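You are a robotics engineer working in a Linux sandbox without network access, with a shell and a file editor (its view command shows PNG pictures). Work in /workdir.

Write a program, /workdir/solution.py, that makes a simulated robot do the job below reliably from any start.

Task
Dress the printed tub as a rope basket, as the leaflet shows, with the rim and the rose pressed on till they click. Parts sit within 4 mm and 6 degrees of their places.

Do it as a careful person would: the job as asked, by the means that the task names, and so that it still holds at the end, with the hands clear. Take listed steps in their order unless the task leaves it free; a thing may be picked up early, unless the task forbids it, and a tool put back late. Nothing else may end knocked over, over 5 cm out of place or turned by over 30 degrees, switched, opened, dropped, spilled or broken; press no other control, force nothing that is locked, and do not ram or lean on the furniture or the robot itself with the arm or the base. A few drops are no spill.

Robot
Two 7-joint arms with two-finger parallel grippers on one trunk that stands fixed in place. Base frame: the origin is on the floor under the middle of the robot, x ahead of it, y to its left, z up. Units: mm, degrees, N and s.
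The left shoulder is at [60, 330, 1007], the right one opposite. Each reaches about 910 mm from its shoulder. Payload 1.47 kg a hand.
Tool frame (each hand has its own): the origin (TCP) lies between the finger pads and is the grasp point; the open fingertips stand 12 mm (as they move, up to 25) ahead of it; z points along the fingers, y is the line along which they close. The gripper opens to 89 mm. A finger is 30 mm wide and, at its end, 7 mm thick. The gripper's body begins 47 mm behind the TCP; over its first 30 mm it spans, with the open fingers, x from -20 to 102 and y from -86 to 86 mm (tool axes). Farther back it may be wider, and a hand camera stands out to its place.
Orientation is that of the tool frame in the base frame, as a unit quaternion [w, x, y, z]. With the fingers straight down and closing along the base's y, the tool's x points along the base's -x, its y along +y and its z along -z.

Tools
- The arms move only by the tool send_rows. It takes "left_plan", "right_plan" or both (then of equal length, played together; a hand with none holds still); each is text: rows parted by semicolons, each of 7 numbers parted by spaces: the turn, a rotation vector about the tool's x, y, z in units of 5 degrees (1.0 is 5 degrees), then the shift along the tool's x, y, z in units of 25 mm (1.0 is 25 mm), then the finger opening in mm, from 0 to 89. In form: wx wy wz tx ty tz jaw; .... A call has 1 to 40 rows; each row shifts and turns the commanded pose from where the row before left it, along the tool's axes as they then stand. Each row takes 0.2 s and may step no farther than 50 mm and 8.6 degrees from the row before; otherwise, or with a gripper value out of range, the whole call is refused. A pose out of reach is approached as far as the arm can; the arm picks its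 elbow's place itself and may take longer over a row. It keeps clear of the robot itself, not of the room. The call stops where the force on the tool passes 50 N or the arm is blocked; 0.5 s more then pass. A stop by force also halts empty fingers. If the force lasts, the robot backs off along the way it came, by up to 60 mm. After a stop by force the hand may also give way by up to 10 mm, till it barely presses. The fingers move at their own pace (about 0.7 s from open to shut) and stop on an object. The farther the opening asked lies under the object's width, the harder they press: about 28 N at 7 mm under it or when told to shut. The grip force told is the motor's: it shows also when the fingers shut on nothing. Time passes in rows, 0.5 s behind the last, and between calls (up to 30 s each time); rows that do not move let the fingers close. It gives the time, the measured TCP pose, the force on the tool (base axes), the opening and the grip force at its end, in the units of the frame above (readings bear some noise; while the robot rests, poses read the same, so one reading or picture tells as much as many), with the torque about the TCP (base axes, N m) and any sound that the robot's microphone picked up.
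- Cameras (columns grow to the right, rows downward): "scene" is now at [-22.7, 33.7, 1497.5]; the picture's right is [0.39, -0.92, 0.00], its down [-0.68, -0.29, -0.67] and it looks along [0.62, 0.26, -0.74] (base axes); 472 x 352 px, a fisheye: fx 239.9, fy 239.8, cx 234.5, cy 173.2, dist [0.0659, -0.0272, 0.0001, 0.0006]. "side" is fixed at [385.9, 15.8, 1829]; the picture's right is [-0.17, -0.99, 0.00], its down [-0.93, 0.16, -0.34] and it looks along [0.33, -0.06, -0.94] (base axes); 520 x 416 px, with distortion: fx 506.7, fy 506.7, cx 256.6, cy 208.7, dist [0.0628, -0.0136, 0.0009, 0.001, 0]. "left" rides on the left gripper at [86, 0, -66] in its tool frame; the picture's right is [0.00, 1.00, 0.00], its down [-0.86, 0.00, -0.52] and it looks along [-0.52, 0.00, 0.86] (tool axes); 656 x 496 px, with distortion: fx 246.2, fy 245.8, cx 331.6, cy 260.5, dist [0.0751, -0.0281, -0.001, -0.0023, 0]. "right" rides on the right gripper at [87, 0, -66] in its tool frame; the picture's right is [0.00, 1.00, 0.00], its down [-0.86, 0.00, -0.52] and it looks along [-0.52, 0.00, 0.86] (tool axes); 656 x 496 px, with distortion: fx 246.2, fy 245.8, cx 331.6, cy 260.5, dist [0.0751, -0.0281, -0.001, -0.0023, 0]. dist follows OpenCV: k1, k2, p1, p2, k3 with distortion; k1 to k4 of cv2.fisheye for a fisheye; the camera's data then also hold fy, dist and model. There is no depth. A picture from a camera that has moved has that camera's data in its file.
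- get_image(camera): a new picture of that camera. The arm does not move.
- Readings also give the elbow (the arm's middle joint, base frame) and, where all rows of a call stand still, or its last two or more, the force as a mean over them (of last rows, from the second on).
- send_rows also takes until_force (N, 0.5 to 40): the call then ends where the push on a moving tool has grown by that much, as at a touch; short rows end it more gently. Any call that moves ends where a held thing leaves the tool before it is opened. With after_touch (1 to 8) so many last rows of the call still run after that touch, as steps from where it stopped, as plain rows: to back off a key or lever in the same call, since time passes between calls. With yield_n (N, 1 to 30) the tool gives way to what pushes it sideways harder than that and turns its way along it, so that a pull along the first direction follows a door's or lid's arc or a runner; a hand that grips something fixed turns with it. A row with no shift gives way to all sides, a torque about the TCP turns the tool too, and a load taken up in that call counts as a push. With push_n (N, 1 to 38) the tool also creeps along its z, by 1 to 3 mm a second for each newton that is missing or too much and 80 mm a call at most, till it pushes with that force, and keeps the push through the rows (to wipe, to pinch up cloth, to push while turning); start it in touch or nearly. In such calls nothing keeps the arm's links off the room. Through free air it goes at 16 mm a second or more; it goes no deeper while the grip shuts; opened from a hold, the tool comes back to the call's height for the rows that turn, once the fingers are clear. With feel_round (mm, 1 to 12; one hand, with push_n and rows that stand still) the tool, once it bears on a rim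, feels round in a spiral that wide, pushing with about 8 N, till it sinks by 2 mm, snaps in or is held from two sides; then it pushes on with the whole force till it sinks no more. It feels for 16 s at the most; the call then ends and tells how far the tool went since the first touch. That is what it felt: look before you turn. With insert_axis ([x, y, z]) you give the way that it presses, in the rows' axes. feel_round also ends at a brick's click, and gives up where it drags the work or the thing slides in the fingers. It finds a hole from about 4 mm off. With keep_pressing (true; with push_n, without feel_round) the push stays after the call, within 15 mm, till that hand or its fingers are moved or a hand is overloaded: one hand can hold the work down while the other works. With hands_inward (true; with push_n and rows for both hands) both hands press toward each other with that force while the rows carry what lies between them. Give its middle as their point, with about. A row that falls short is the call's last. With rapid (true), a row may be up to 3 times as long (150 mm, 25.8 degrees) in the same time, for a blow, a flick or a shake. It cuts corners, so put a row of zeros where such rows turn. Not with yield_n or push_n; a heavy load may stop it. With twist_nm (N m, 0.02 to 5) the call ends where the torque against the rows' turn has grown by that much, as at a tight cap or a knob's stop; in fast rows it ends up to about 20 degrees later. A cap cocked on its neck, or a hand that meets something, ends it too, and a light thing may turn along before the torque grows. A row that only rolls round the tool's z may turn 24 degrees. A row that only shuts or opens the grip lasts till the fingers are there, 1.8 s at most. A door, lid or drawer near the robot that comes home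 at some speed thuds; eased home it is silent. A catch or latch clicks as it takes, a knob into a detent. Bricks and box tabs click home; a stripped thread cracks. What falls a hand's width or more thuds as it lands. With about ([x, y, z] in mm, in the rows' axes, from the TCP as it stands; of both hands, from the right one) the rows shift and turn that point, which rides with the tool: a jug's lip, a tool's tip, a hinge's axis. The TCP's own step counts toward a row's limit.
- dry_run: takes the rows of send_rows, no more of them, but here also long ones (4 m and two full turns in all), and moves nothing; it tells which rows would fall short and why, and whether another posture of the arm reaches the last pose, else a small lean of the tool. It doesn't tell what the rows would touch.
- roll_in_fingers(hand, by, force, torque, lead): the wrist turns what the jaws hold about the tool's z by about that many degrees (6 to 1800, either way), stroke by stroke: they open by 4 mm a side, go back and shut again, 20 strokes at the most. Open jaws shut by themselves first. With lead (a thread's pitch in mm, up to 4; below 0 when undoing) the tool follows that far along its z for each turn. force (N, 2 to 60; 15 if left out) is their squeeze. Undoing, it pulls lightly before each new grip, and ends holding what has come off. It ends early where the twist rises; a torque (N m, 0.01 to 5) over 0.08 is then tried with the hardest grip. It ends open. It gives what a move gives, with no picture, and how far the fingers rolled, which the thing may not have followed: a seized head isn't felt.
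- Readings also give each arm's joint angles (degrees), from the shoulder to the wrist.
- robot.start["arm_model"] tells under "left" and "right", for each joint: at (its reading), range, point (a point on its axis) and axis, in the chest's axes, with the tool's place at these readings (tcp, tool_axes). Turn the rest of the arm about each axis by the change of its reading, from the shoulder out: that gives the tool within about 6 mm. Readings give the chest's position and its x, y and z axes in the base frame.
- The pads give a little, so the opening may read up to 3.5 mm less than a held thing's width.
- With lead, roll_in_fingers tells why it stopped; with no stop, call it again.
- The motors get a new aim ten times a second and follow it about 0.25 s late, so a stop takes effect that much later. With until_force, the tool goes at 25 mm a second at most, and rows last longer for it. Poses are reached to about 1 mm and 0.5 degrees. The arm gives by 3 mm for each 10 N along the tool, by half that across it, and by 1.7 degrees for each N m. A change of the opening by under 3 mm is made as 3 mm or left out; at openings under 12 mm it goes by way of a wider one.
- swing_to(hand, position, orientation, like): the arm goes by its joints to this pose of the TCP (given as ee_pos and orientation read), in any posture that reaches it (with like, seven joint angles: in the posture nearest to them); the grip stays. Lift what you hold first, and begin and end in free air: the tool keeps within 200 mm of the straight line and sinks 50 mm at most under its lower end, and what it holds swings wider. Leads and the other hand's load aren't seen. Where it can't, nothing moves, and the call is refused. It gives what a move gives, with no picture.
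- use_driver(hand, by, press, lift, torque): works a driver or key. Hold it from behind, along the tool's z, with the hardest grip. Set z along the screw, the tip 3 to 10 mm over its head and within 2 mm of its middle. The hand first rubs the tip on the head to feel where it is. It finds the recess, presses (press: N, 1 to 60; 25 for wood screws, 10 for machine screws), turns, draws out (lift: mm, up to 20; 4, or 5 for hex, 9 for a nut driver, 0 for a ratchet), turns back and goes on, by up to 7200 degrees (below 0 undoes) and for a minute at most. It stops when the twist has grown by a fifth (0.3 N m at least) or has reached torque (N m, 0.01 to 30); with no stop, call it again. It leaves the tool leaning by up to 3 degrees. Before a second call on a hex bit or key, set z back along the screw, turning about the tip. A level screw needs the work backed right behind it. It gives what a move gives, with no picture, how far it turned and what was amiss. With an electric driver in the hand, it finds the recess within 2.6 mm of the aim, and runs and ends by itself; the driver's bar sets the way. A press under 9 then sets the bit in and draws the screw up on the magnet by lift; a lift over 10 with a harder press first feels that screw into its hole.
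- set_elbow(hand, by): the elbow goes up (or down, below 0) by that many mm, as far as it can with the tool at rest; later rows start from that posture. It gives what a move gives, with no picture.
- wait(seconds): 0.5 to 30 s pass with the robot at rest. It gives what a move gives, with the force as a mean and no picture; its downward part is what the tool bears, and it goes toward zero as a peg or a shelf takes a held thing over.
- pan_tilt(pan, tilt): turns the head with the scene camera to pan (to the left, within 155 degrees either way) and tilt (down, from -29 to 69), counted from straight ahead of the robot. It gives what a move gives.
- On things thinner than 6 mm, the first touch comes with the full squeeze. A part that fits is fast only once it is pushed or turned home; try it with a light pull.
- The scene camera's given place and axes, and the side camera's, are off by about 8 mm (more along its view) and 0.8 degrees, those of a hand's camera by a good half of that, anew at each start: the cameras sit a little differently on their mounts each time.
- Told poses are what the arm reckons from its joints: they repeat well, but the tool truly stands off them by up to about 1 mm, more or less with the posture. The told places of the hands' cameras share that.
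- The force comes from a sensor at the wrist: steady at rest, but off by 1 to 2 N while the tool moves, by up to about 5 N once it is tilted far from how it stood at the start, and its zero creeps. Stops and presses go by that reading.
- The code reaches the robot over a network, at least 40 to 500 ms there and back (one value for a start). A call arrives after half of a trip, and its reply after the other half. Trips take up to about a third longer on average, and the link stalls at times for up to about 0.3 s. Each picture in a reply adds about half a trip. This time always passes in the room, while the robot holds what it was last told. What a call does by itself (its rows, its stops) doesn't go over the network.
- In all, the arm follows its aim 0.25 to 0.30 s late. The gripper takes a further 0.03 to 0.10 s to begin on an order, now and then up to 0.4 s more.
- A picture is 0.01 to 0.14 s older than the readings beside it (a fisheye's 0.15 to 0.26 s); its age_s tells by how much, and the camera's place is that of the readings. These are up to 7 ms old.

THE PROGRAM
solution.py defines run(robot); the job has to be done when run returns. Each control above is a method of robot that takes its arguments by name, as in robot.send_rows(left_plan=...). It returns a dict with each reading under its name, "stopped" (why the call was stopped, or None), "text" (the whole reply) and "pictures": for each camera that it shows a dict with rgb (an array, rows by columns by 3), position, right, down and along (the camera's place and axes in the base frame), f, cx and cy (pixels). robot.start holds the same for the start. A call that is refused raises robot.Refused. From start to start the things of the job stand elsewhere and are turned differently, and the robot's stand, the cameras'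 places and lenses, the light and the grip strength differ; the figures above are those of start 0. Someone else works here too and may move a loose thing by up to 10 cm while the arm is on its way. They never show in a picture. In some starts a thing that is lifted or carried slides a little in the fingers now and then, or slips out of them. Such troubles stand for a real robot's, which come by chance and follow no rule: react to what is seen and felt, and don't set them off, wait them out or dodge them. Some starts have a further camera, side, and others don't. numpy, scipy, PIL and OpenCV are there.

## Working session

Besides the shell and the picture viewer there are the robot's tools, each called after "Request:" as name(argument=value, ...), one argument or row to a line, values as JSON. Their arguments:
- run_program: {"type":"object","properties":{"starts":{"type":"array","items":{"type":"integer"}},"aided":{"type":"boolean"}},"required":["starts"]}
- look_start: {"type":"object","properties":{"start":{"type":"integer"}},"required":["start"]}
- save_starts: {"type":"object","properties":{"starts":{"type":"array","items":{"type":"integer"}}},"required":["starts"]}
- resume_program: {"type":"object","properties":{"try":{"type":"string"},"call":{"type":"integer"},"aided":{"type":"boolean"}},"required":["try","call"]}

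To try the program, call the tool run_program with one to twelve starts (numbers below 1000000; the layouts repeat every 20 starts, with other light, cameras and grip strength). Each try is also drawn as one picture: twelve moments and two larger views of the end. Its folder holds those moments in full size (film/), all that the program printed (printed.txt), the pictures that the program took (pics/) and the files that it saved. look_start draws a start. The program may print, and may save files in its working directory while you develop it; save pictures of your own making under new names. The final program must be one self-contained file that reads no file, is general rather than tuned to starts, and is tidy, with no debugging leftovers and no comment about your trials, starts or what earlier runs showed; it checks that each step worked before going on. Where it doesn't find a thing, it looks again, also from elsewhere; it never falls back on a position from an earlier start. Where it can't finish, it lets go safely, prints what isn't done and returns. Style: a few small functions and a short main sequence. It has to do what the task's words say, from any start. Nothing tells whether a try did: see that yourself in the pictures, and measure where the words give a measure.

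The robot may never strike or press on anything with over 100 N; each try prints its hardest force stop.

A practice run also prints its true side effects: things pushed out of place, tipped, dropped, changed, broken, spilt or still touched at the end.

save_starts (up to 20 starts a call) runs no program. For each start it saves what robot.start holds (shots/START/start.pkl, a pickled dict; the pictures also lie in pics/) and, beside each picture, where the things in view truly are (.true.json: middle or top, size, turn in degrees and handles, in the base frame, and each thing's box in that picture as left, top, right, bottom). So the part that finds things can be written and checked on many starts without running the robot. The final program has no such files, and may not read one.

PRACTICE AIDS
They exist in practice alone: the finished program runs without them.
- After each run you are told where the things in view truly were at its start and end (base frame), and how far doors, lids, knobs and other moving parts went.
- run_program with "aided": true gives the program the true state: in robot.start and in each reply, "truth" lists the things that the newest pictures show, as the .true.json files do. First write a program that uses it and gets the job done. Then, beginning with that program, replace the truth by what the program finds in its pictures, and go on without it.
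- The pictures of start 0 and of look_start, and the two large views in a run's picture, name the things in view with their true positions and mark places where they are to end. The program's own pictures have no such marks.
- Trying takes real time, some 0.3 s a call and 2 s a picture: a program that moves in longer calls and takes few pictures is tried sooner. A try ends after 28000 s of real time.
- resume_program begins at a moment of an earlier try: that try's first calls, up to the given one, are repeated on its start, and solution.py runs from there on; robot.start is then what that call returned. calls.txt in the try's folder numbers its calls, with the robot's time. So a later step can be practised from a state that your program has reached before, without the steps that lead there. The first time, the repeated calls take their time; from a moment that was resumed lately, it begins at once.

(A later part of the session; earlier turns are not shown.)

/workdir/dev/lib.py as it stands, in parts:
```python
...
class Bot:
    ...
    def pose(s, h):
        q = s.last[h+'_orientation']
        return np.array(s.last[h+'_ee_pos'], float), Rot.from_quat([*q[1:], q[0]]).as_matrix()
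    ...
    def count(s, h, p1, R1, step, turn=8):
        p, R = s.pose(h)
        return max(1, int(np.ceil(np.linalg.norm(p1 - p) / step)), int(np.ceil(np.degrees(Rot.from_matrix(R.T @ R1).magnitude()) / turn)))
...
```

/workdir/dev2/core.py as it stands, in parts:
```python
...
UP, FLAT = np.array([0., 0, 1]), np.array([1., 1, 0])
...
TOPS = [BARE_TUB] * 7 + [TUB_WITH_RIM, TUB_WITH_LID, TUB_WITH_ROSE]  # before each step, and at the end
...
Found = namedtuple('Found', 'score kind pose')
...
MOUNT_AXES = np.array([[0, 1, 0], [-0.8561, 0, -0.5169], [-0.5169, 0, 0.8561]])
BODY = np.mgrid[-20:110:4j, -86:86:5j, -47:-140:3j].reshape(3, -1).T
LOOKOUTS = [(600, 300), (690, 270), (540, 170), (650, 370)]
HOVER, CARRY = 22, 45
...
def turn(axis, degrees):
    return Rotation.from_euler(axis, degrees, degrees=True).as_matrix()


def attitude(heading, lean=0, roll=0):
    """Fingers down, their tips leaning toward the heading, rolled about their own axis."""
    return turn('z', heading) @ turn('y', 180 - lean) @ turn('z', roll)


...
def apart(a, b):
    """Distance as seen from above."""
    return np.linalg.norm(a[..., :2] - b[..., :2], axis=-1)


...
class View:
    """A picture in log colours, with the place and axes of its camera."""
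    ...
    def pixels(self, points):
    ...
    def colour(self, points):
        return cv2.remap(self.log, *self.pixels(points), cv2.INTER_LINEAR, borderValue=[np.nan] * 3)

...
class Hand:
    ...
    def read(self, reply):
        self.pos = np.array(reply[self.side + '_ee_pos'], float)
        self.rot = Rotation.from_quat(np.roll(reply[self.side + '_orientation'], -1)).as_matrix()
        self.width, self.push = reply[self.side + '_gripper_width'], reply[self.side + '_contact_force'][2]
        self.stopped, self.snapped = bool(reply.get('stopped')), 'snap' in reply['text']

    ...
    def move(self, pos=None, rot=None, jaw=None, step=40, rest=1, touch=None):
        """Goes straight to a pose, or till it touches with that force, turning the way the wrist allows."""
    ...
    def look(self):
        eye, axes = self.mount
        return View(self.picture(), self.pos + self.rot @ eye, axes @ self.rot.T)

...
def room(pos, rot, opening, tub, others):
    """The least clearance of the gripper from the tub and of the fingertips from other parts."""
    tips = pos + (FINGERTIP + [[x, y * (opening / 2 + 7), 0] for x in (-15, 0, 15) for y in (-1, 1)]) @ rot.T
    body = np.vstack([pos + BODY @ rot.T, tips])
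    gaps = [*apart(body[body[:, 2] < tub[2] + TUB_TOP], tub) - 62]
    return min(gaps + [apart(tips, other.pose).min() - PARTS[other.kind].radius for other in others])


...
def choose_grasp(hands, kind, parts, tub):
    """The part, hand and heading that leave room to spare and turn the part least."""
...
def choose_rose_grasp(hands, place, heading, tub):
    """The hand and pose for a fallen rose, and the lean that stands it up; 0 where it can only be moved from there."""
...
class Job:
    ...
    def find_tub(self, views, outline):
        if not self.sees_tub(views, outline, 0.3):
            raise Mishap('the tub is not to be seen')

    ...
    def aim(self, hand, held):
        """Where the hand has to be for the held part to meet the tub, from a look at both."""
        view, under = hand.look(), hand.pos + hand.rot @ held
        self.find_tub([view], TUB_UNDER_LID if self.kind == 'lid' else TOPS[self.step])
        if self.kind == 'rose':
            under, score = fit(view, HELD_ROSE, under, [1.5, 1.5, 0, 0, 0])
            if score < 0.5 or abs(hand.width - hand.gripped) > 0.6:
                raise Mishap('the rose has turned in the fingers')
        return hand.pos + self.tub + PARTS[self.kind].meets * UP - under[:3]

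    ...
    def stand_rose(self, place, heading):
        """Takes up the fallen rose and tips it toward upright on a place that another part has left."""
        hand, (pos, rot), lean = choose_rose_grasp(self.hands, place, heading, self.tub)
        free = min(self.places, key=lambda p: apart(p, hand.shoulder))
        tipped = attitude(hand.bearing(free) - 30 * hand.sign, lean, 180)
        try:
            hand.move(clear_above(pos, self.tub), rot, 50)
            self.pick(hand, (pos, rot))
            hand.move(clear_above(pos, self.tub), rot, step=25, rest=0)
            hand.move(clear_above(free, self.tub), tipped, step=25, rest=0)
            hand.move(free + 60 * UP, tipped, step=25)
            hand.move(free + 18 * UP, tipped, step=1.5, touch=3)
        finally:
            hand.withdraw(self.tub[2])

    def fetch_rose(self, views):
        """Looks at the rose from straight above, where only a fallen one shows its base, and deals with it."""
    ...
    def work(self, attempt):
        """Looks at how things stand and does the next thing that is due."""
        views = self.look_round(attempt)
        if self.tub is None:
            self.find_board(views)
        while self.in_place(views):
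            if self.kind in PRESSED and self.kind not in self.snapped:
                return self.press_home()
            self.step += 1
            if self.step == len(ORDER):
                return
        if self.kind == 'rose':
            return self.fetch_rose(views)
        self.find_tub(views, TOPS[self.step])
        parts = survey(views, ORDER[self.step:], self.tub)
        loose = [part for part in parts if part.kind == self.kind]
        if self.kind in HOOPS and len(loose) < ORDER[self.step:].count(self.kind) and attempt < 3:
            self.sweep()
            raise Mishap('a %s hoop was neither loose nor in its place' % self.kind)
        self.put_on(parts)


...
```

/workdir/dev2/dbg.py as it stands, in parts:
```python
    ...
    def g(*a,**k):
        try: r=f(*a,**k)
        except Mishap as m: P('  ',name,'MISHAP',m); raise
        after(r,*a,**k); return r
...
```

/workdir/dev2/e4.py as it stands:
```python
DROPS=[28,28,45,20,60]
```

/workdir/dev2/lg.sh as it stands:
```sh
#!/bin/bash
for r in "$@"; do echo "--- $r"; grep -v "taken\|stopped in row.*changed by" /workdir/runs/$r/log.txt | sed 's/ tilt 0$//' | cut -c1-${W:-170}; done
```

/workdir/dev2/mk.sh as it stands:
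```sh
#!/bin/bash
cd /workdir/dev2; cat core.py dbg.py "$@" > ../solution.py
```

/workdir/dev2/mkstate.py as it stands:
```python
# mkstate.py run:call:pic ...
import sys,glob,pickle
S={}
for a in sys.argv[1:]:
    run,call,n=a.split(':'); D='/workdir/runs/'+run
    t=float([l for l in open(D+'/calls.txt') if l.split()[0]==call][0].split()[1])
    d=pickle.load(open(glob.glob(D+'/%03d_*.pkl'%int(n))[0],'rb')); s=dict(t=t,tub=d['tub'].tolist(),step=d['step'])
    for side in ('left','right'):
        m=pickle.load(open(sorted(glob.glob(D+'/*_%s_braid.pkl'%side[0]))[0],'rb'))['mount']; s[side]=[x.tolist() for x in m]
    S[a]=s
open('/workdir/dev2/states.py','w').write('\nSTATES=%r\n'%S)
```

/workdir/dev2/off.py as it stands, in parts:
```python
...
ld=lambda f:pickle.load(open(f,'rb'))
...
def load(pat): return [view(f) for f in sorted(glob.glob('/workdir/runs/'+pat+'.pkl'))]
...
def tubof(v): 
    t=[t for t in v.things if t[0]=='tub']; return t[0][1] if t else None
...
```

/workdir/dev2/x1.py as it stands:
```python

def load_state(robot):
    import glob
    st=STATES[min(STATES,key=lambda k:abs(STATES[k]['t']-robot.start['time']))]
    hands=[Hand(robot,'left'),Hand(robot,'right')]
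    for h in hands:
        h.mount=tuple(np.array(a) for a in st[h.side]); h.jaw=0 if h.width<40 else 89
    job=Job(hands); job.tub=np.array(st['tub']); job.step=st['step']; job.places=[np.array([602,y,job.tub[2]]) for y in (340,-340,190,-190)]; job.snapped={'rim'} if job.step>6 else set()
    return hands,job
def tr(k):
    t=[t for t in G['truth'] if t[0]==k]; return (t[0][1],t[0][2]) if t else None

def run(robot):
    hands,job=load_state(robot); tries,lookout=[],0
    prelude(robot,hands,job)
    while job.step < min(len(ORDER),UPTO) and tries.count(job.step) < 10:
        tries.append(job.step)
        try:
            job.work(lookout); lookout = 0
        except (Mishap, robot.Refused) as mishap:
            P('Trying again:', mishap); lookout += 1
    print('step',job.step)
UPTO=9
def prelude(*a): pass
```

```bash
cd /workdir/dev2 && W=150 ./lg.sh 036_start41 | grep -v "== step\|tub #"
```

```text
--- 036_start41
470    rose #2 [589.8 -20.6 748.6] None err [ 2.8 -0.6 -0.4]
470    grasp [589.8 -20.6] right 0
481    survey #3 rose [586.1 -21.2 748.6   0.    0. ] 0.67 err [-0.9 -1.2 -0.4]
488    picked 31.2 [-0.5  0.1  0.3]
505 DROPPED rose 28
505    rose #5 [690.5  -5.6 890.6] 97 err [ 1.5 -2.6 -2.4]
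515    rose #6 [690.2  -2.8 890.6] None err [ 1.2  0.2 -2.4]
515    rose grasp right [674.7  -2.8 923.3] 35
529    picked 31.2 [-0.5  0.1 -0.1]
551    rose #8 [ 610.8 -335.3  748.6] 29 err [ 3.8  1.7 -0.9] tilt 80
559    rose #9 [ 609.7 -336.6  748.6] 29 err [ 2.7  0.4 -0.9] tilt 80
559    rose grasp right [ 596.1 -344.   781.3] 35
574    picked 31.2 [-0.4  0.1 -0.6]
598    rose #11 [ 609.  -337.3  748.6] None err [ 1.  -0.3 -0.4]
606    rose #12 [ 609.4 -337.2  748.6] None err [ 1.4 -0.2 -0.4]
606 STOOD [1]
609    rose #14 [ 609.3 -337.4  748.6] None err [ 1.3 -0.4 -0.4]
609    grasp [ 609.3 -337.4] right -20
619    survey #15 rose [ 606.6 -337.   748.6    0.     0. ] 0.64 err [-1.4  0.  -0.4]
626    picked 30.8 [ 0.2 -0.6 -0. ]
630      right [ 634.5 -229.7  822.3] F 0.1 w 0.0 ['stopped in row 5 (right hand): the held thing left the tool; the commanded '] 
630 slipped by itself
640 DROPPED rose 28
640    rose #17 [ 627.3 -283.1  748.6] -105 err [ 1.3 -3.1 -0.9] tilt 80
648    rose #18 [ 626.3 -282.7  748.6] -107 err [ 0.3 -2.7 -0.9] tilt 80
648    rose grasp right [ 628.8 -274.   777. ] 65
660    picked 30.4 [0.2 0.5 0.3]
663      right [ 629.  -274.9  961.7] F -0.4 w 0.0 ['stopped in row 8 (right hand): the held thing left the tool; the commanded '] 
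670    stand_rose MISHAP the fingers are empty
670 Trying again: the fingers are empty
674    rose #20 [ 587.  -270.2  748.6] 170 err [-0.   1.8 -0.9] tilt 80
682    rose #21 [ 585.8 -271.4  748.6] 170 err [-1.2  0.6 -0.9] tilt 80
682    rose grasp right [ 594.6 -273.1  777. ] 65
693    picked 30.8 [-0.5  0.1  0.6]
715    rose #23 [ 603.9 -331.3  748.6] None err [-0.1  0.7 -0.4]
722    rose #24 [ 604.2 -331.8  748.6] None err [ 0.2  0.2 -0.4]
722 STOOD [1]
726    rose #26 [ 604.1 -331.4  748.6] None err [ 0.1  0.6 -0.4]
726    grasp [ 604.1 -331.4] right -20
736    survey #27 rose [ 602.4 -331.3  748.6    0.     0. ] 0.61 err [-1.6  0.7 -0.4]
744    picked 30.8 [0.  0.1 0.4]
763 DROPPED rose 45
763    rose #29 [702.8 -43.1 890.6] 96 err [ 0.8 -2.1 -2.4]
773    rose #30 [703.1 -41.4 890.6] None err [ 1.1 -0.4 -2.4]
773    rose grasp right [700.4 -44.4 922.1] 0
783    picked 31.2 [ 0.5  0.2 -0.6]
803    rose #32 [ 599.5 -340.1  748.6] 85 err [ 1.5  1.9 -0.4]
812    rose #33 [ 598.  -341.5  748.6] None err [-0.   0.5 -0.4]
812 STOOD [1]
815    rose #35 [ 599.8 -341.1  748.6] 84 err [ 1.8  0.9 -0.4]
815    grasp [ 599.8 -341.1] right -20
825    survey #36 rose [ 596.8 -341.8  748.6    0.     0. ] 0.62 err [-1.2  0.2 -0.4]
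833    picked 31.2 [ 0.7 -0.3  0.3]
851 DROPPED rose 20
851    rose #38 [702.4 -38.2 890.6] 69 err [ 0.4  0.8 -2.9] tilt 80
861    rose #39 [701.5 -38.7 890.6] 66 err [-0.5  0.3 -2.9] tilt 80
861    rose grasp right [695.2 -52.9 923.3] 35
873    picked 30.8 [-0.1 -0.1  0. ]
895    rose #41 [ 602.1 -343.   748.6] None err [ 0.1 -1.  -0.4]
904    rose #42 [ 602.7 -343.3  748.6] None err [ 0.7 -1.3 -0.4]
904 STOOD [1]
907    rose #44 [ 602.5 -342.6  748.6] None err [ 0.5 -0.6 -0.4]
907    grasp [ 602.5 -342.6] right -20
917    survey #45 rose [ 600.5 -342.7  748.6    0.     0. ] 0.63 err [-1.5 -0.7 -0.4]
925    picked 30.4 [ 0.2 -0.5  0.3]
935      right [689.  -54.6 962.1] F 0.3 w 38.7 ['heard: thud'] 
943 DROPPED rose 60
943    rose #47 [683.8 -83.6 748.6] 89 err [ 0.8 -0.6 -0.4] tilt 180
953    rose #48 [683.9 -82.9 748.6] -179 err [ 0.9  0.1 -0.4] tilt 180
953    rose grasp right [683.9 -82.9 777. ] 0
961    pick MISHAP the right hand fell short
969    stand_rose MISHAP the right hand fell short
969 Trying again: the right hand fell short
973    rose #50 [685.7 -83.7 748.6] 112 err [ 2.7 -0.7 -0.4] tilt 180
982    rose #51 [684.  -82.8 748.6] 174 err [ 1.   0.2 -0.4] tilt 180
982    rose grasp right [684.  -82.8 777. ] 0
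990    pick MISHAP the right hand fell short
998    stand_rose MISHAP the right hand fell short
998 Trying again: the right hand fell short
1002    rose #53 [682.5 -85.  748.6] 54 err [-0.5 -2.  -0.4] tilt 180
1012    rose #54 [684.  -82.7 748.6] -167 err [ 1.   0.3 -0.4] tilt 180
1012    rose grasp right [684.  -82.7 777. ] 0
1020    pick MISHAP the right hand fell short
1028    stand_rose MISHAP the right hand fell short
1028 Trying again: the right hand fell short
1033    rose #56 [684.7 -84.4 748.6] 98 err [ 1.7 -1.4 -0.4] tilt 180
1043    rose #57 [684.3 -82.8 748.6] -162 err [ 1.3  0.2 -0.4] tilt 180
1043    rose grasp right [684.3 -82.8 777. ] 0
1051    pick MISHAP the right hand fell short
1058    stand_rose MISHAP the right hand fell short
1058 Trying again: the right hand fell short
1062    rose #59 [684.6 -84.5 748.6] 89 err [ 1.6 -1.5 -0.4] tilt 180
1071    rose #60 [683.2 -81.9 748.6] -155 err [ 0.2  1.1 -0.4] tilt 180
1071    rose grasp right [683.2 -81.9 777. ] 0
1080    pick MISHAP the right hand fell short
1088    stand_rose MISHAP the right hand fell short
1088 Trying again: the right hand fell short
1092    rose #62 [685.3 -83.2 748.6] 113 err [ 2.3 -0.2 -0.4] tilt 180
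1101    rose #63 [684.3 -83.  748.6] -171 err [ 1.3 -0.  -0.4] tilt 180
1101    rose grasp right [684.3 -83.  777. ] 0
1110    pick MISHAP the right hand fell short
1118    stand_rose MISHAP the right hand fell short
1118 Trying again: the right hand fell short
1122    rose #65 [682.4 -85.1 748.6] 55 err [-0.6 -2.1 -0.4] tilt 180
1131    rose #66 [684.4 -82.6 748.6] -169 err [ 1.4  0.4 -0.4] tilt 180
1131    rose grasp right [684.4 -82.6 777. ] 0
1139    pick MISHAP the right hand fell short
1147    stand_rose MISHAP the right hand fell short
1147 Trying again: the right hand fell short
1152    rose #68 [685.4 -84.5 748.6] 98 err [ 2.4 -1.5 -0.4] tilt 180
1162    rose #69 [684.6 -81.9 748.6] -160 err [ 1.6  1.1 -0.4] tilt 180
1162    rose grasp right [684.6 -81.9 777. ] 0
1171    pick MISHAP the right hand fell short
1179    stand_rose MISHAP the right hand fell short
1179 Trying again: the right hand fell short
1183    rose #71 [684.7 -84.1 748.6] 89 err [ 1.7 -1.1 -0.4] tilt 180
1193    rose #72 [684.1 -84.  748.6] -176 err [ 1.1 -1.  -0.4] tilt 180
1193    rose grasp right [684.1 -84.  777. ] 0
1201    pick MISHAP the right hand fell short
1208    stand_rose MISHAP the right hand fell short
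1208 Trying again: the right hand fell short
1213    rose #74 [684.6 -83.8 748.6] 113 err [ 1.6 -0.8 -0.4] tilt 180
1222    rose #75 [684.4 -82.6 748.6] -168 err [ 1.4  0.4 -0.4] tilt 180
1222    rose grasp right [684.4 -82.6 777. ] 0
1230    pick MISHAP the right hand fell short
1237    stand_rose MISHAP the right hand fell short
1237 Trying again: the right hand fell short
```

```bash
cd /workdir/dev2 && awk '$1>=943 && $1<=992' /workdir/runs/036_start41/log.txt | cut -c1-250; awk '$2>=953 && $2<=970' /workdir/runs/036_start41/calls.txt; cat > t22.py <<'E'
from t17 import hands,np,choose_rose_grasp,Rotation,room,azimuth,Found,BODY,apart
E
python - <<'E'
import sys; sys.path.insert(0,'/workdir/dev2')
from off import *
class R:
    start={s+k:v for s in('left','right') for k,v in (('_ee_pos',[0,0,0]),('_orientation',[1,0,0,0]),('_gripper_width',0),('_contact_force',[0,0,0]))}; start['text']=''
hands=[Hand(R,'left'),Hand(R,'right')]
d=ld(glob.glob('/workdir/runs/036_start41/048_*')[0]); tub=d['tub']; print(tub,tubof(load('036_start41/048_*')[0]))
h,(p,r),l=choose_rose_grasp(hands,np.array([683.9,-82.9,748.6]),-179,tub); print(p,r.round(2).tolist(),room(p,r,50,tub,[]), (tub-p)@r)
E
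```

```text
943 DROPPED rose 60
943 == step 8 rose in place False [-34.1  88.2   0. ] 0.10
943    rose #47 [683.8 -83.6 748.6] 89 err [ 0.8 -0.6 -0.4] tilt 180
953    rose #48 [683.9 -82.9 748.6] -179 err [ 0.9  0.1 -0.4] tilt 180
953    rose grasp right [683.9 -82.9 777. ] 0
961    pick MISHAP the right hand fell short
969    stand_rose MISHAP the right hand fell short
969 Trying again: the right hand fell short
973 == step 8 rose in place False [  2.9 -27.5   0. ] 0.12
973    rose #50 [685.7 -83.7 748.6] 112 err [ 2.7 -0.7 -0.4] tilt 180
982    rose #51 [684.  -82.8 748.6] 174 err [ 1.   0.2 -0.4] tilt 180
982    rose grasp right [684.  -82.8 777. ] 0
990    pick MISHAP the right hand fell short
387 957.8 s send_rows
388 961.2 s send_rows
389 963.6 s send_rows
390 967.5 s swing_to
391 969.1 s send_rows
[715.1   1.2 748.6] [714.   1. 749.]
[683.9 -82.9 777. ] [[-0.48, -0.87, 0.0], [-0.87, 0.48, 0.0], [-0.0, 0.0, -1.0]] 7.974068865897536 [-88.7  13.5  28.4]
```

```bash
ls /workdir/runs/036_start41/film; ls /workdir/runs/036_start41/pics | tail -5; grep -n "BODY\|body" /workdir/dev/lib*.py | head; python - <<'E'
import pickle
s=pickle.load(open('/workdir/shots/0/start.pkl','rb')); print(s['arm_model']['right'])
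E
```

```text
00_463s.png
01_515s.png
02_544s.png
03_606s.png
04_674s.png
05_751s.png
06_790s.png
07_881s.png
08_979s.png
09_1088s.png
10_1145s.png
11_1237s.png
540_left.png
541_right.json
541_right.png
543_right.json
543_right.png
{'at': [82.62, -23.42, -49.91, 120.3, -18.26, 75.98, -140.23], 'range': [[-175.0, 175.0], [-116.0, 118.0], [-175.0, 175.0], [-3.0, 181.0], [-175.0, 175.0], [-95.0, 178.0], [-175.0, 175.0]], 'point': [[60.0, -330.0, 0.0], [60.0, -330.0, 0.0], [45.0, -445.5, 268.9], [88.9, -419.9, 282.3], [373.7, -214.9, 270.8], [373.7, -214.9, 270.8], [432.2, -166.3, 173.8]], 'axis': [[0.0, 0.0, 1.0], [-0.9917, 0.1285, 0.0], [-0.0511, -0.3942, 0.9176], [-0.5484, 0.7789, 0.3041], [0.7464, 0.62, -0.242], [-0.639, 0.7692, 0.0001], [0.0002, 0.0003, -1.0]], 'slides': [False, False, False, False, False, False, False], 'tcp': [432.2, -166.2, 24.0], 'tool_axes': [[-1.0, 0.001, -0.0002], [0.001, 1.0, 0.0003], [0.0002, 0.0003, -1.0]]}
```

View /workdir/runs/036_start41/film.png

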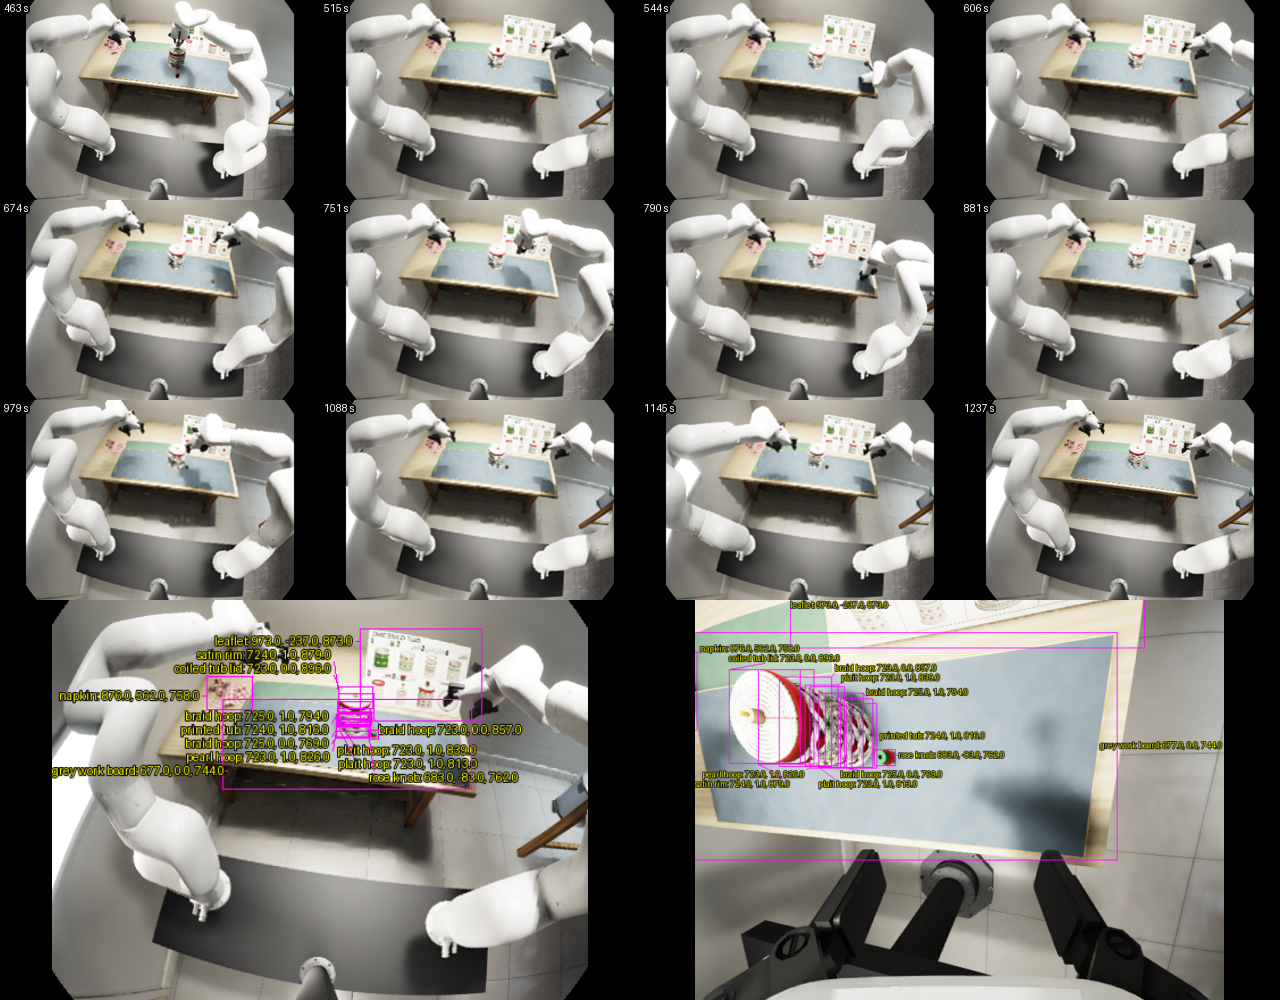

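```bash
cd /workdir/dev2 && cat > e5.py <<'E'

def run(robot):
    hands,job=load_state(robot); L,Rr=hands
    L.move(np.array([560,230,1060.]),turn('x',-85)@attitude(0,25,180),rest=2)
    for h in (180,90):
        Rr.move(np.array([530,-90,960.]),attitude(h),50,rest=2)
        v=L.look(); pickle.dump((v.picture,v.eye,v.axes,Rr.pos,Rr.rot),open('hand%d.dat'%h,'wb'))
E
./mk.sh states.py x1.py e5.py
```

```text
(no output)
```

Request:
resume_program(
  try="033_start41",
  call=185,
  aided=true,
)

```text
start 41: the program ran to its end; ended at 482 s after 5 calls; force stops 0; side effects: none; picture: runs/037_start41/film.png
truly, at the start (base frame, mm): printed tub middle [712.0, 0.0, 816.0], turned -90.0 degrees; braid hoop middle [602.0, 190.0, 761.0], turned -90.0 degrees; braid hoop middle [752.0, -190.0, 761.0], turned -90.0 degrees; plait hoop middle [602.0, 340.0, 755.0], turned -90.0 degrees; pearl hoop middle [752.0, -340.0, 756.0], turned -90.0 degrees; plait hoop middle [602.0, -340.0, 755.0], turned -90.0 degrees; braid hoop middle [752.0, 190.0, 761.0], turned -90.0 degrees; coiled tub lid middle [602.0, -190.0, 765.0], turned -90.0 degrees; satin rim middle [752.0, 340.0, 757.0], turned -90.0 degrees; rose knob middle [587.0, -20.0, 762.0], turned -90.0 degrees; grey work board middle [677.0, 0.0, 744.0], turned -90.0 degrees
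truly, at the end (base frame, mm): printed tub middle [714.0, 1.0, 816.0], turned -90.0 degrees; braid hoop middle [715.0, 1.0, 794.0], turned -93.0 degrees; braid hoop middle [716.0, 0.0, 769.0], turned -89.0 degrees; plait hoop middle [713.0, 1.0, 839.0], turned -91.0 degrees; pearl hoop middle [714.0, 0.0, 826.0], turned -88.0 degrees; plait hoop middle [713.0, 1.0, 813.0], turned -90.0 degrees; braid hoop middle [713.0, 1.0, 857.0], turned -91.0 degrees; coiled tub lid middle [714.0, 1.0, 896.0], turned -90.0 degrees; satin rim middle [714.0, 1.0, 879.0], turned -90.0 degrees; rose knob middle [587.0, -20.0, 762.0], turned -90.0 degrees; grey work board middle [677.0, 0.0, 744.0], turned -90.0 degrees
```

```bash
cd /workdir/dev2 && cat > t23.py <<'E'
from off import *
ims=[]
for h in (180,90):
    pic,e,A,p,R=ld('/workdir/runs/037_start41/hand%d.dat'%h); v=View(pic,e,A); s=3
    im=cv2.resize(pic['rgb'],None,fx=s,fy=s,interpolation=cv2.INTER_CUBIC)
    for z in range(20,-261,-20):
        for a in range(-120,121,20):
            u,w=v.pixels(p+R@([a,0,z] if h==180 else [0,a,z]))
            cv2.circle(im,(int(u*s+1),int(w*s+1)),2,(255,0,0) if a==0 or z%100==0 else (0,0,255),-1)
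    u,w=v.pixels(p+R@[0,0,-110]); ims.append(cv2.getRectSubPix(im,(640,760),(float(u*s),float(w*s))))
cv2.imwrite('/workdir/v/a.png',np.hstack(ims)[...,::-1])
E
python t23.py
```

```text
(no output)
```

View /workdir/v/a.png

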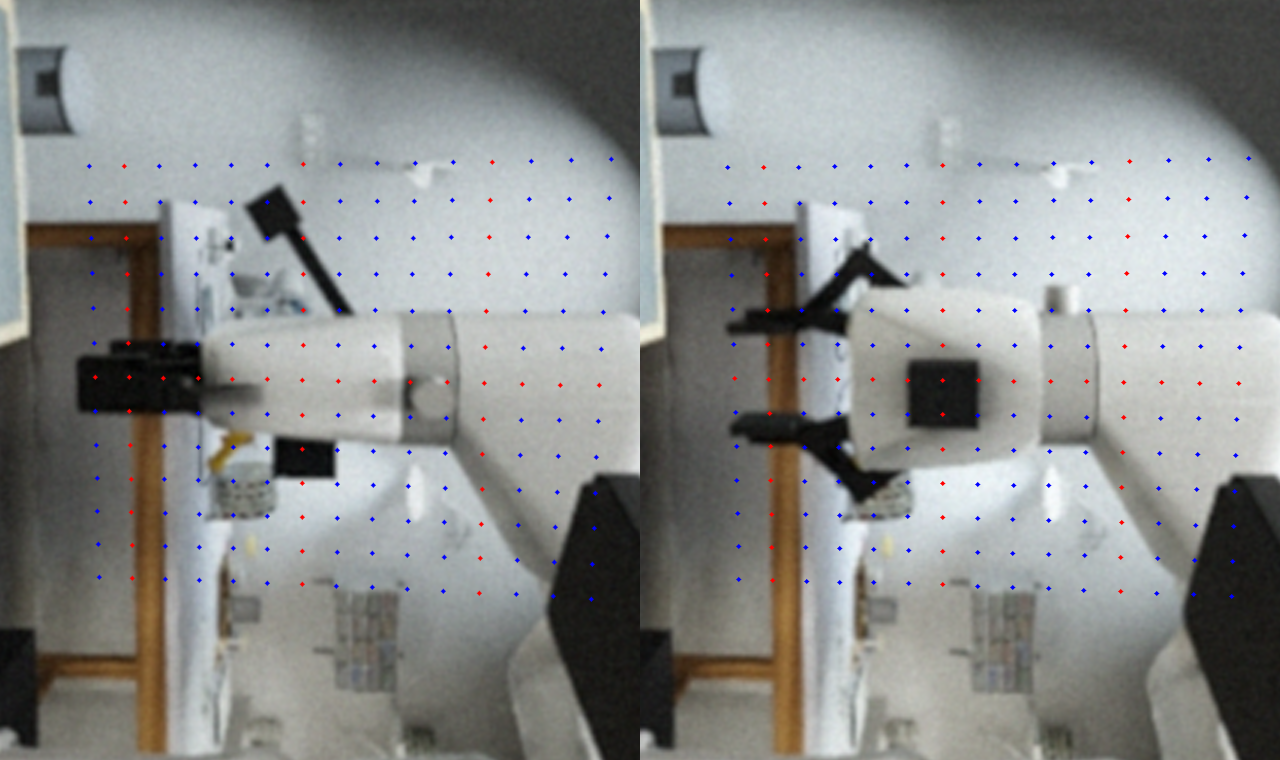

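```bash
cd /workdir/dev2 && python - <<'E'
s=open('core.py').read()
def rep(a,b,n=1):
    global s
    assert s.count(a)==n,(a,s.count(a))
    s=s.replace(a,b)
rep('''BODY = np.mgrid[-20:110:4j, -86:86:5j, -47:-140:3j].reshape(3, -1).T
''','''BODY = np.hstack([box.reshape(3, -1) for box in (np.mgrid[-36:36:3j, -50:50:4j, -47:-180:5j],  # housing
                                                 np.mgrid[-55:110:6j, -18:18:2j, -70:-120:2j],  # what is mounted on it
                                                 np.mgrid[-20:20:2j, -74:74:2j, -47:-75:2j])]).T  # finger links
''')
rep('free + 18 * UP','free + 22 * UP')
open('core.py','w').write(s)
E
cat > t17.py <<'E'
from off import *
class R:
    start={s+k:v for s in('left','right') for k,v in (('_ee_pos',[0,0,0]),('_orientation',[1,0,0,0]),('_gripper_width',0),('_contact_force',[0,0,0]))}; start['text']=''
hands=[Hand(R,'left'),Hand(R,'right')]; tub=np.array([712.,0,749])
if __name__=='__main__':
  for y in range(150,-1,-25):
    row=''
    for x in range(580,821,20):
        m=np.array([x,y,749.])
        if apart(m,tub)<73:
            if not 22<apart(m,tub)<50: row+='  #  '; continue
            m[2]+=142
        r=[]
        for h in (0,90,180,270):
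            try: r.append('S' if choose_rose_grasp(hands,m,h+5,tub)[2] else 'm')
            except Mishap: r.append('.')
        row+=''.join(r)+' '
    print('%4d'%y,row)
  P=[('braid',602,190),('braid',752,190),('braid',752,-190),('plait',602,340),('plait',602,-340),('pearl',752,-340),('rim',752,340),('lid',602,-190),('rose',587,-20)]
  F=[Found(1,k,np.array([x,y,749.,0,0])) for k,x,y in P]
  import core_v2
  for f in F:
    G=[g._replace(score=5 if g is f else 1) for g in F]
    print(f.kind,f.pose[:2],[(r[1].side,round(r[2])) for r in (choose_grasp(hands,f.kind,G,tub),core_v2.choose_grasp(hands,f.kind,G,tub))])
E
python t17.py
```

```text
 150 SSSS SSSS SSSS SSSS SmSS SmSS SmSS SmmS SmmS SmmS SmmS Smmm Smmm 
 125 SSSS SSSS SSSS SSSS SmSS SmmS mmmS mmmS mmmS mmmS mmmS mmmm Smmm 
 100 SSSS SSSS SSSS SmmS SmmS SmmS mmmS mmmS mmmS mmmS mmmS mmmm mmmm 
  75 SSSS SSSS SmmS SmmS SmmS mmmS mmmS mmmS ...S m.m. mmmS mmmm mmmm 
  50 SSSS SmmS SmmS SmmS   #    #    #    #    #    #  .... mmmm mmmm 
  25 SSmS SmmS SmmS Smmm   #  SmmS mSmS mSmS Smmm   #    #  .... .... 
   0 SSmS SmmS Smmm   #    #  Smmm   #    #  Smmm Smmm   #  .... .... 
braid [602. 190.] [('left', -27), ('left', -27)]
braid [752. 190.] [('left', -27), ('left', -27)]
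braid [ 752. -190.] [('right', 27), ('right', 27)]
plait [602. 340.] [('left', -27), ('left', -27)]
plait [ 602. -340.] [('right', 27), ('right', 27)]
pearl [ 752. -340.] [('right', 27), ('right', 27)]
rim [752. 340.] [('left', -27), ('left', -27)]
lid [ 602. -190.] [('right', 0), ('right', 0)]
rose [587. -20.] [('right', 0), ('right', 0)]
```

```bash
cd /workdir/dev2 && sed -i "s#sorted(glob.glob(D+'/\*_%s_braid.pkl'%side\[0\]))\[0\]#sorted(glob.glob(D+'/*_%s_*.pkl'%side[0]))[-1]#" mkstate.py && awk '$2>=936 && $2<=946' /workdir/runs/036_start41/calls.txt; python mkstate.py 036_start41:380:47; ./mk.sh states.py x1.py
```

```text
380 936.2 s send_rows
381 943.0 s send_rows
382 943.5 s get_image
383 944.1 s get_image
```

Request:
resume_program(
  try="036_start41",
  call=381,
  aided=true,
)

```text
start 41: the program ran to its end; ended at 1270 s after 138 calls; force stops 1, the hardest at 51 N; side effects: none; picture: runs/038_start41/film.png
truly, at the start (base frame, mm): printed tub middle [712.0, 0.0, 816.0], turned -90.0 degrees; braid hoop middle [602.0, 190.0, 761.0], turned -90.0 degrees; braid hoop middle [752.0, -190.0, 761.0], turned -90.0 degrees; plait hoop middle [602.0, 340.0, 755.0], turned -90.0 degrees; pearl hoop middle [752.0, -340.0, 756.0], turned -90.0 degrees; plait hoop middle [602.0, -340.0, 755.0], turned -90.0 degrees; braid hoop middle [752.0, 190.0, 761.0], turned -90.0 degrees; coiled tub lid middle [602.0, -190.0, 765.0], turned -90.0 degrees; satin rim middle [752.0, 340.0, 757.0], turned -90.0 degrees; rose knob middle [587.0, -20.0, 762.0], turned -90.0 degrees; grey work board middle [677.0, 0.0, 744.0], turned -90.0 degrees
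truly, at the end (base frame, mm): printed tub middle [776.0, 115.0, 816.0], turned -81.0 degrees; braid hoop middle [776.0, 114.0, 794.0], turned -84.0 degrees; braid hoop middle [776.0, 114.0, 769.0], turned -80.0 degrees; plait hoop middle [775.0, 114.0, 839.0], turned -82.0 degrees; pearl hoop middle [775.0, 114.0, 826.0], turned -79.0 degrees; plait hoop middle [775.0, 114.0, 813.0], turned -81.0 degrees; braid hoop middle [776.0, 115.0, 857.0], turned -83.0 degrees; coiled tub lid middle [775.0, 116.0, 896.0], turned -76.0 degrees; satin rim middle [776.0, 115.0, 879.0], turned -81.0 degrees; rose knob middle [672.0, -128.0, 763.0], turned -26.0 degrees; grey work board middle [677.0, 0.0, 744.0], turned -90.0 degrees; leaflet middle [973.0, -237.0, 873.0], turned -89.0 degrees
step 8
```

```bash
cd /workdir/dev2 && W=150 ./lg.sh 038_start41 | grep -v "== step\|tub #"
```

```text
--- 038_start41
939    rose #2 [ 670.8 -126.1  748.6] -112 err [-1.2  1.9 -1.4] tilt 80
949    rose #3 [717.   47.2 890.6] None err [ 45.  175.2 140.6] tilt 80
949    rose grasp left [715.7  51.  922.1] 0
961    pick MISHAP the fingers are empty
970    stand_rose MISHAP the fingers are empty
970 Trying again: the fingers are empty
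974    rose #5 [ 674.1 -131.8  748.6] -101 err [ 2.1 -3.8 -1.4] tilt 80
984    rose #6 [720.2  43.8 890.6] None err [ 48.2 171.8 140.6] tilt 80
984    rose grasp left [719.   47.6 922.1] 0
995    pick MISHAP the fingers are empty
1003    stand_rose MISHAP the fingers are empty
1003 Trying again: the fingers are empty
1008    rose #8 [ 672.5 -129.8  748.6] -107 err [ 0.5 -1.8 -1.4] tilt 80
1017    rose #9 [719.9  45.  890.6] None err [ 47.9 173.  140.6] tilt 80
1017    rose grasp left [718.7  48.8 922.1] 0
1029    pick MISHAP the fingers are empty
1037    stand_rose MISHAP the fingers are empty
1037 Trying again: the fingers are empty
1041    rose #11 [ 673.2 -129.9  748.6] -101 err [ 1.2 -1.9 -1.4] tilt 80
1051    rose #12 [719.6  44.  890.6] None err [ 47.6 172.  140.6] tilt 80
1051    rose grasp left [718.4  47.8 922.1] 0
1062    pick MISHAP the fingers are empty
1071    stand_rose MISHAP the fingers are empty
1071 Trying again: the fingers are empty
1074    rose #14 [ 673.1 -130.2  748.6] -104 err [ 1.1 -2.2 -1.4] tilt 80
1083    rose #15 [720.1  46.1 890.6] None err [ 48.1 174.1 140.6] tilt 80
1083    rose grasp left [718.9  49.9 922.1] 0
1095    pick MISHAP the fingers are empty
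1103    stand_rose MISHAP the fingers are empty
1103 Trying again: the fingers are empty
1107    rose #17 [ 673.6 -131.2  748.6] -101 err [ 1.6 -3.2 -1.4] tilt 80
1116    rose #18 [719.7  44.8 890.6] None err [ 47.7 172.8 140.6] tilt 80
1116    rose grasp left [718.5  48.6 922.1] 0
1128    pick MISHAP the fingers are empty
1136    stand_rose MISHAP the fingers are empty
1136 Trying again: the fingers are empty
1141    rose #20 [ 671.7 -130.   748.6] -109 err [-0.3 -2.  -1.4] tilt 80
1150    rose #21 [718.9  45.5 890.6] None err [ 46.9 173.5 140.6] tilt 80
1150    rose grasp left [717.6  49.3 922.1] 0
1162    pick MISHAP the fingers are empty
1170    stand_rose MISHAP the fingers are empty
1170 Trying again: the fingers are empty
1174    rose #23 [ 673.4 -130.7  748.6] -101 err [ 1.4 -2.7 -1.4] tilt 80
1184    rose #24 [719.7  44.  890.6] None err [ 47.7 172.  140.6] tilt 80
1184    rose grasp left [718.5  47.8 922.1] 0
1196    pick MISHAP the fingers are empty
1204    stand_rose MISHAP the fingers are empty
1204 Trying again: the fingers are empty
1207    rose #26 [ 672.6 -130.9  748.6] -104 err [ 0.6 -2.9 -1.4] tilt 80
1217    rose #27 [719.1  44.3 890.6] None err [ 47.1 172.3 140.6] tilt 80
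1217    rose grasp left [717.9  48.1 922.1] 0
1228    pick MISHAP the fingers are empty
1237    stand_rose MISHAP the fingers are empty
1237 Trying again: the fingers are empty
1241    rose #29 [ 673.5 -131.1  748.6] -101 err [ 1.5 -3.1 -1.4] tilt 80
1250    rose #30 [718.7  43.9 890.6] None err [ 46.7 171.9 140.6] tilt 80
1250    rose grasp left [717.5  47.7 922.1] 0
1262    pick MISHAP the fingers are empty
1270    stand_rose MISHAP the fingers are empty
1270 Trying again: the fingers are empty
```

```bash
cd /workdir/dev2 && python - <<'E'
s=open('core.py').read()
a='''        if self.kind == 'rose':
            return self.fetch_rose(views)
        self.find_tub(views, TOPS[self.step])
'''
assert a in s
s=s.replace(a,'''        self.find_tub(views, TOPS[self.step])
        if self.kind == 'rose':
            return self.fetch_rose(views)
''')
open('core.py','w').write(s)
E
cat > mkstep.py <<'E'
# mkstep.py run step [run step..]: state just before the lookout pictures at which that step begins
import sys,glob,pickle,re
S={}
for run,step in zip(sys.argv[1::2],sys.argv[2::2]):
    D='/workdir/runs/'+run; step=int(step)
    t=float([l for l in open(D+'/log.txt') if '== step %d'%step in l][0].split()[0])
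    calls=[l.split() for l in open(D+'/calls.txt')]
    c=[c for c in calls if float(c[1])<=t+.6 and c[3]!='get_image'][-1]
    F=[pickle.load(open(f,'rb')) for f in sorted(glob.glob(D+'/*.pkl'))]
    d=[d for d in F if d['step']==step and d['tub'] is not None][0]
    s=dict(t=float(c[1]),tub=d['tub'].tolist(),step=step)
    for side in ('left','right'): s[side]=[x.tolist() for x in [d for d in F if d['side']==side][-1]['mount']]
    S[run,step]=s; print(run,step,'call',c[0])
open('/workdir/dev2/states.py','w').write('\nSTATES=%r\n'%S)
E
python mkstep.py 033_start40 8 033_start40 7 033_start40 5 033_start40 1; echo "DROPS=[60,68,55,75,64,90]" > e4.py; ./mk.sh states.py x1.py e3.py e4.py
```

```text
033_start40 8 call 185
033_start40 7 call 165
033_start40 5 call 110
033_start40 1 call 30
```

Request:
resume_program(
  try="033_start40",
  call=185,
  aided=true,
)

```text
start 40: the program ran to its end; ended at 711 s after 130 calls; force stops 0; side effects: none; picture: runs/039_start40/film.png
truly, at the start (base frame, mm): printed tub middle [712.0, 0.0, 816.0], turned -90.0 degrees; braid hoop middle [602.0, 190.0, 761.0], turned -90.0 degrees; braid hoop middle [752.0, -190.0, 761.0], turned -90.0 degrees; plait hoop middle [602.0, 340.0, 755.0], turned -90.0 degrees; pearl hoop middle [752.0, -340.0, 756.0], turned -90.0 degrees; plait hoop middle [602.0, -340.0, 755.0], turned -90.0 degrees; braid hoop middle [752.0, 190.0, 761.0], turned -90.0 degrees; coiled tub lid middle [602.0, -190.0, 765.0], turned -90.0 degrees; satin rim middle [752.0, 340.0, 757.0], turned -90.0 degrees; rose knob middle [587.0, -20.0, 762.0], turned -90.0 degrees
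truly, at the end (base frame, mm): printed tub middle [714.0, 0.0, 816.0], turned -90.0 degrees; braid hoop middle [713.0, 1.0, 857.0], turned -91.0 degrees; braid hoop middle [713.0, 1.0, 769.0], turned -90.0 degrees; plait hoop middle [713.0, 1.0, 839.0], turned -89.0 degrees; pearl hoop middle [714.0, 1.0, 826.0], turned -90.0 degrees; plait hoop middle [713.0, 1.0, 813.0], turned -90.0 degrees; braid hoop middle [713.0, 1.0, 794.0], turned -90.0 degrees; coiled tub lid middle [714.0, 1.0, 896.0], turned -90.0 degrees; satin rim middle [714.0, 0.0, 879.0], turned -89.0 degrees; rose knob middle [620.0, 2.0, 762.0], turned -72.0 degrees; leaflet middle [992.0, -237.0, 873.0], turned -88.0 degrees; grey work board middle [677.0, 0.0, 744.0], turned -90.0 degrees
step 8
```

```bash
cd /workdir/dev2 && W=130 ./lg.sh 039_start40 | grep -v "== step\|tub #\|survey\| grasp \[\|picked"
```

```text
--- 039_start40
451    rose #2 [591.1 -20.8 748.7] None err [ 4.1 -0.8 -0.3]
477      right [649.7  -7.9 963.6] F -0.7 w 39.1 ['heard: thud'] 
485 DROPPED rose 60
485    rose #5 [622.3   3.6 748.7] -90 err [ 2.3  1.6 -0.3] tilt 180
494    find_rose MISHAP the rose is not to be seen
494 Trying again: the rose is not to be seen
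498    rose #8 [622.3   3.6 748.7] -108 err [ 2.3  1.6 -0.3] tilt 180
508    find_rose MISHAP the rose is not to be seen
508 Trying again: the rose is not to be seen
513    rose #11 [621.7   2.9 748.7] -72 err [ 1.7  0.9 -0.3] tilt 180
522    find_rose MISHAP the rose is not to be seen
522 Trying again: the rose is not to be seen
526    rose #14 [622.2   4.7 748.7] -98 err [ 2.2  2.7 -0.3] tilt 180
536    find_rose MISHAP the rose is not to be seen
536 Trying again: the rose is not to be seen
540    rose #17 [622.8   4.4 748.7] -90 err [ 2.8  2.4 -0.3] tilt 180
549    find_rose MISHAP the rose is not to be seen
549 Trying again: the rose is not to be seen
553    rose #20 [623.6   4.1 748.7] -109 err [ 3.6  2.1 -0.3] tilt 180
563    find_rose MISHAP the rose is not to be seen
563 Trying again: the rose is not to be seen
568    rose #23 [621.9   3.5 748.7] -72 err [ 1.9  1.5 -0.3] tilt 180
577    find_rose MISHAP the rose is not to be seen
577 Trying again: the rose is not to be seen
577 STOOD []
577    rose #26 [622.4   4.5 748.7] -89 err [ 2.4  2.5 -0.3] tilt 180
586    find_rose MISHAP the rose is not to be seen
586 Trying again: the rose is not to be seen
591    rose #29 [623.    3.2 748.7] -108 err [ 3.   1.2 -0.3] tilt 180
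600    find_rose MISHAP the rose is not to be seen
600 Trying again: the rose is not to be seen
604    rose #32 [621.7   3.4 748.7] -71 err [ 1.7  1.4 -0.3] tilt 180
614    find_rose MISHAP the rose is not to be seen
614 Trying again: the rose is not to be seen
619    rose #35 [622.7   4.3 748.7] -97 err [ 2.7  2.3 -0.3] tilt 180
629    find_rose MISHAP the rose is not to be seen
629 Trying again: the rose is not to be seen
633    rose #38 [622.7   3.9 748.7] -90 err [ 2.7  1.9 -0.3] tilt 180
643    find_rose MISHAP the rose is not to be seen
643 Trying again: the rose is not to be seen
647    rose #41 [623.2   4.8 748.7] -110 err [ 3.2  2.8 -0.3] tilt 180
656    find_rose MISHAP the rose is not to be seen
656 Trying again: the rose is not to be seen
660    rose #44 [621.6   4.  748.7] -73 err [ 1.6  2.  -0.3] tilt 180
670    find_rose MISHAP the rose is not to be seen
670 Trying again: the rose is not to be seen
674    rose #47 [622.8   4.3 748.7] -98 err [ 2.8  2.3 -0.3] tilt 180
684    find_rose MISHAP the rose is not to be seen
684 Trying again: the rose is not to be seen
688    rose #50 [622.3   4.1 748.7] -89 err [ 2.3  2.1 -0.3] tilt 180
697    find_rose MISHAP the rose is not to be seen
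697 Trying again: the rose is not to be seen
701    rose #53 [622.8   4.5 748.7] -108 err [ 2.8  2.5 -0.3] tilt 180
711    find_rose MISHAP the rose is not to be seen
711 Trying again: the rose is not to be seen
```

```bash
cd /workdir/dev2 && cat > t21.py <<'E'
from off import *
ims=[]
for n in sys.argv[1:]:
    v=load(n)[0]; t=[t for t in v.things if t[0]=='rose'][0]
    P=np.moveaxis(np.mgrid[-45:45,-45:45,15:16],0,-1)[:,:,0]+t[1]
    c=v.colour(P); r=c@[1,-1,0]; r-=np.median(r)
    im=np.clip(np.exp(c)-8,0,255).astype(np.uint8); m=np.zeros_like(im); m[r>.3]=(110,0,0); m[r>.5]=(255,0,0); m[r<-.15]=(0,110,0); m[r<-.23]=(0,255,0)
    print(n,(r>.5).sum(),(r<-.23).sum(),r.min().round(2),r.max().round(2))
    ims.append(cv2.resize(np.vstack([im,m]),None,fx=2.4,fy=2.4))
cv2.imwrite('/workdir/v/a.png',np.hstack(ims)[...,::-1])
E
python t21.py '039_start40/004*' '039_start40/005*' '039_start40/006*' '039_start40/009*' '036_start41/048*' '036_start41/006*'
```

```text
039_start40/004* 354 581 -0.82 2.0
039_start40/005* 406 593 -0.92 2.0
039_start40/006* 8 42 -0.25 0.55
039_start40/009* 10 28 -0.26 0.56
036_start41/048* 38 183 -0.34 0.85
036_start41/006* 703 0 -0.18 2.2
```

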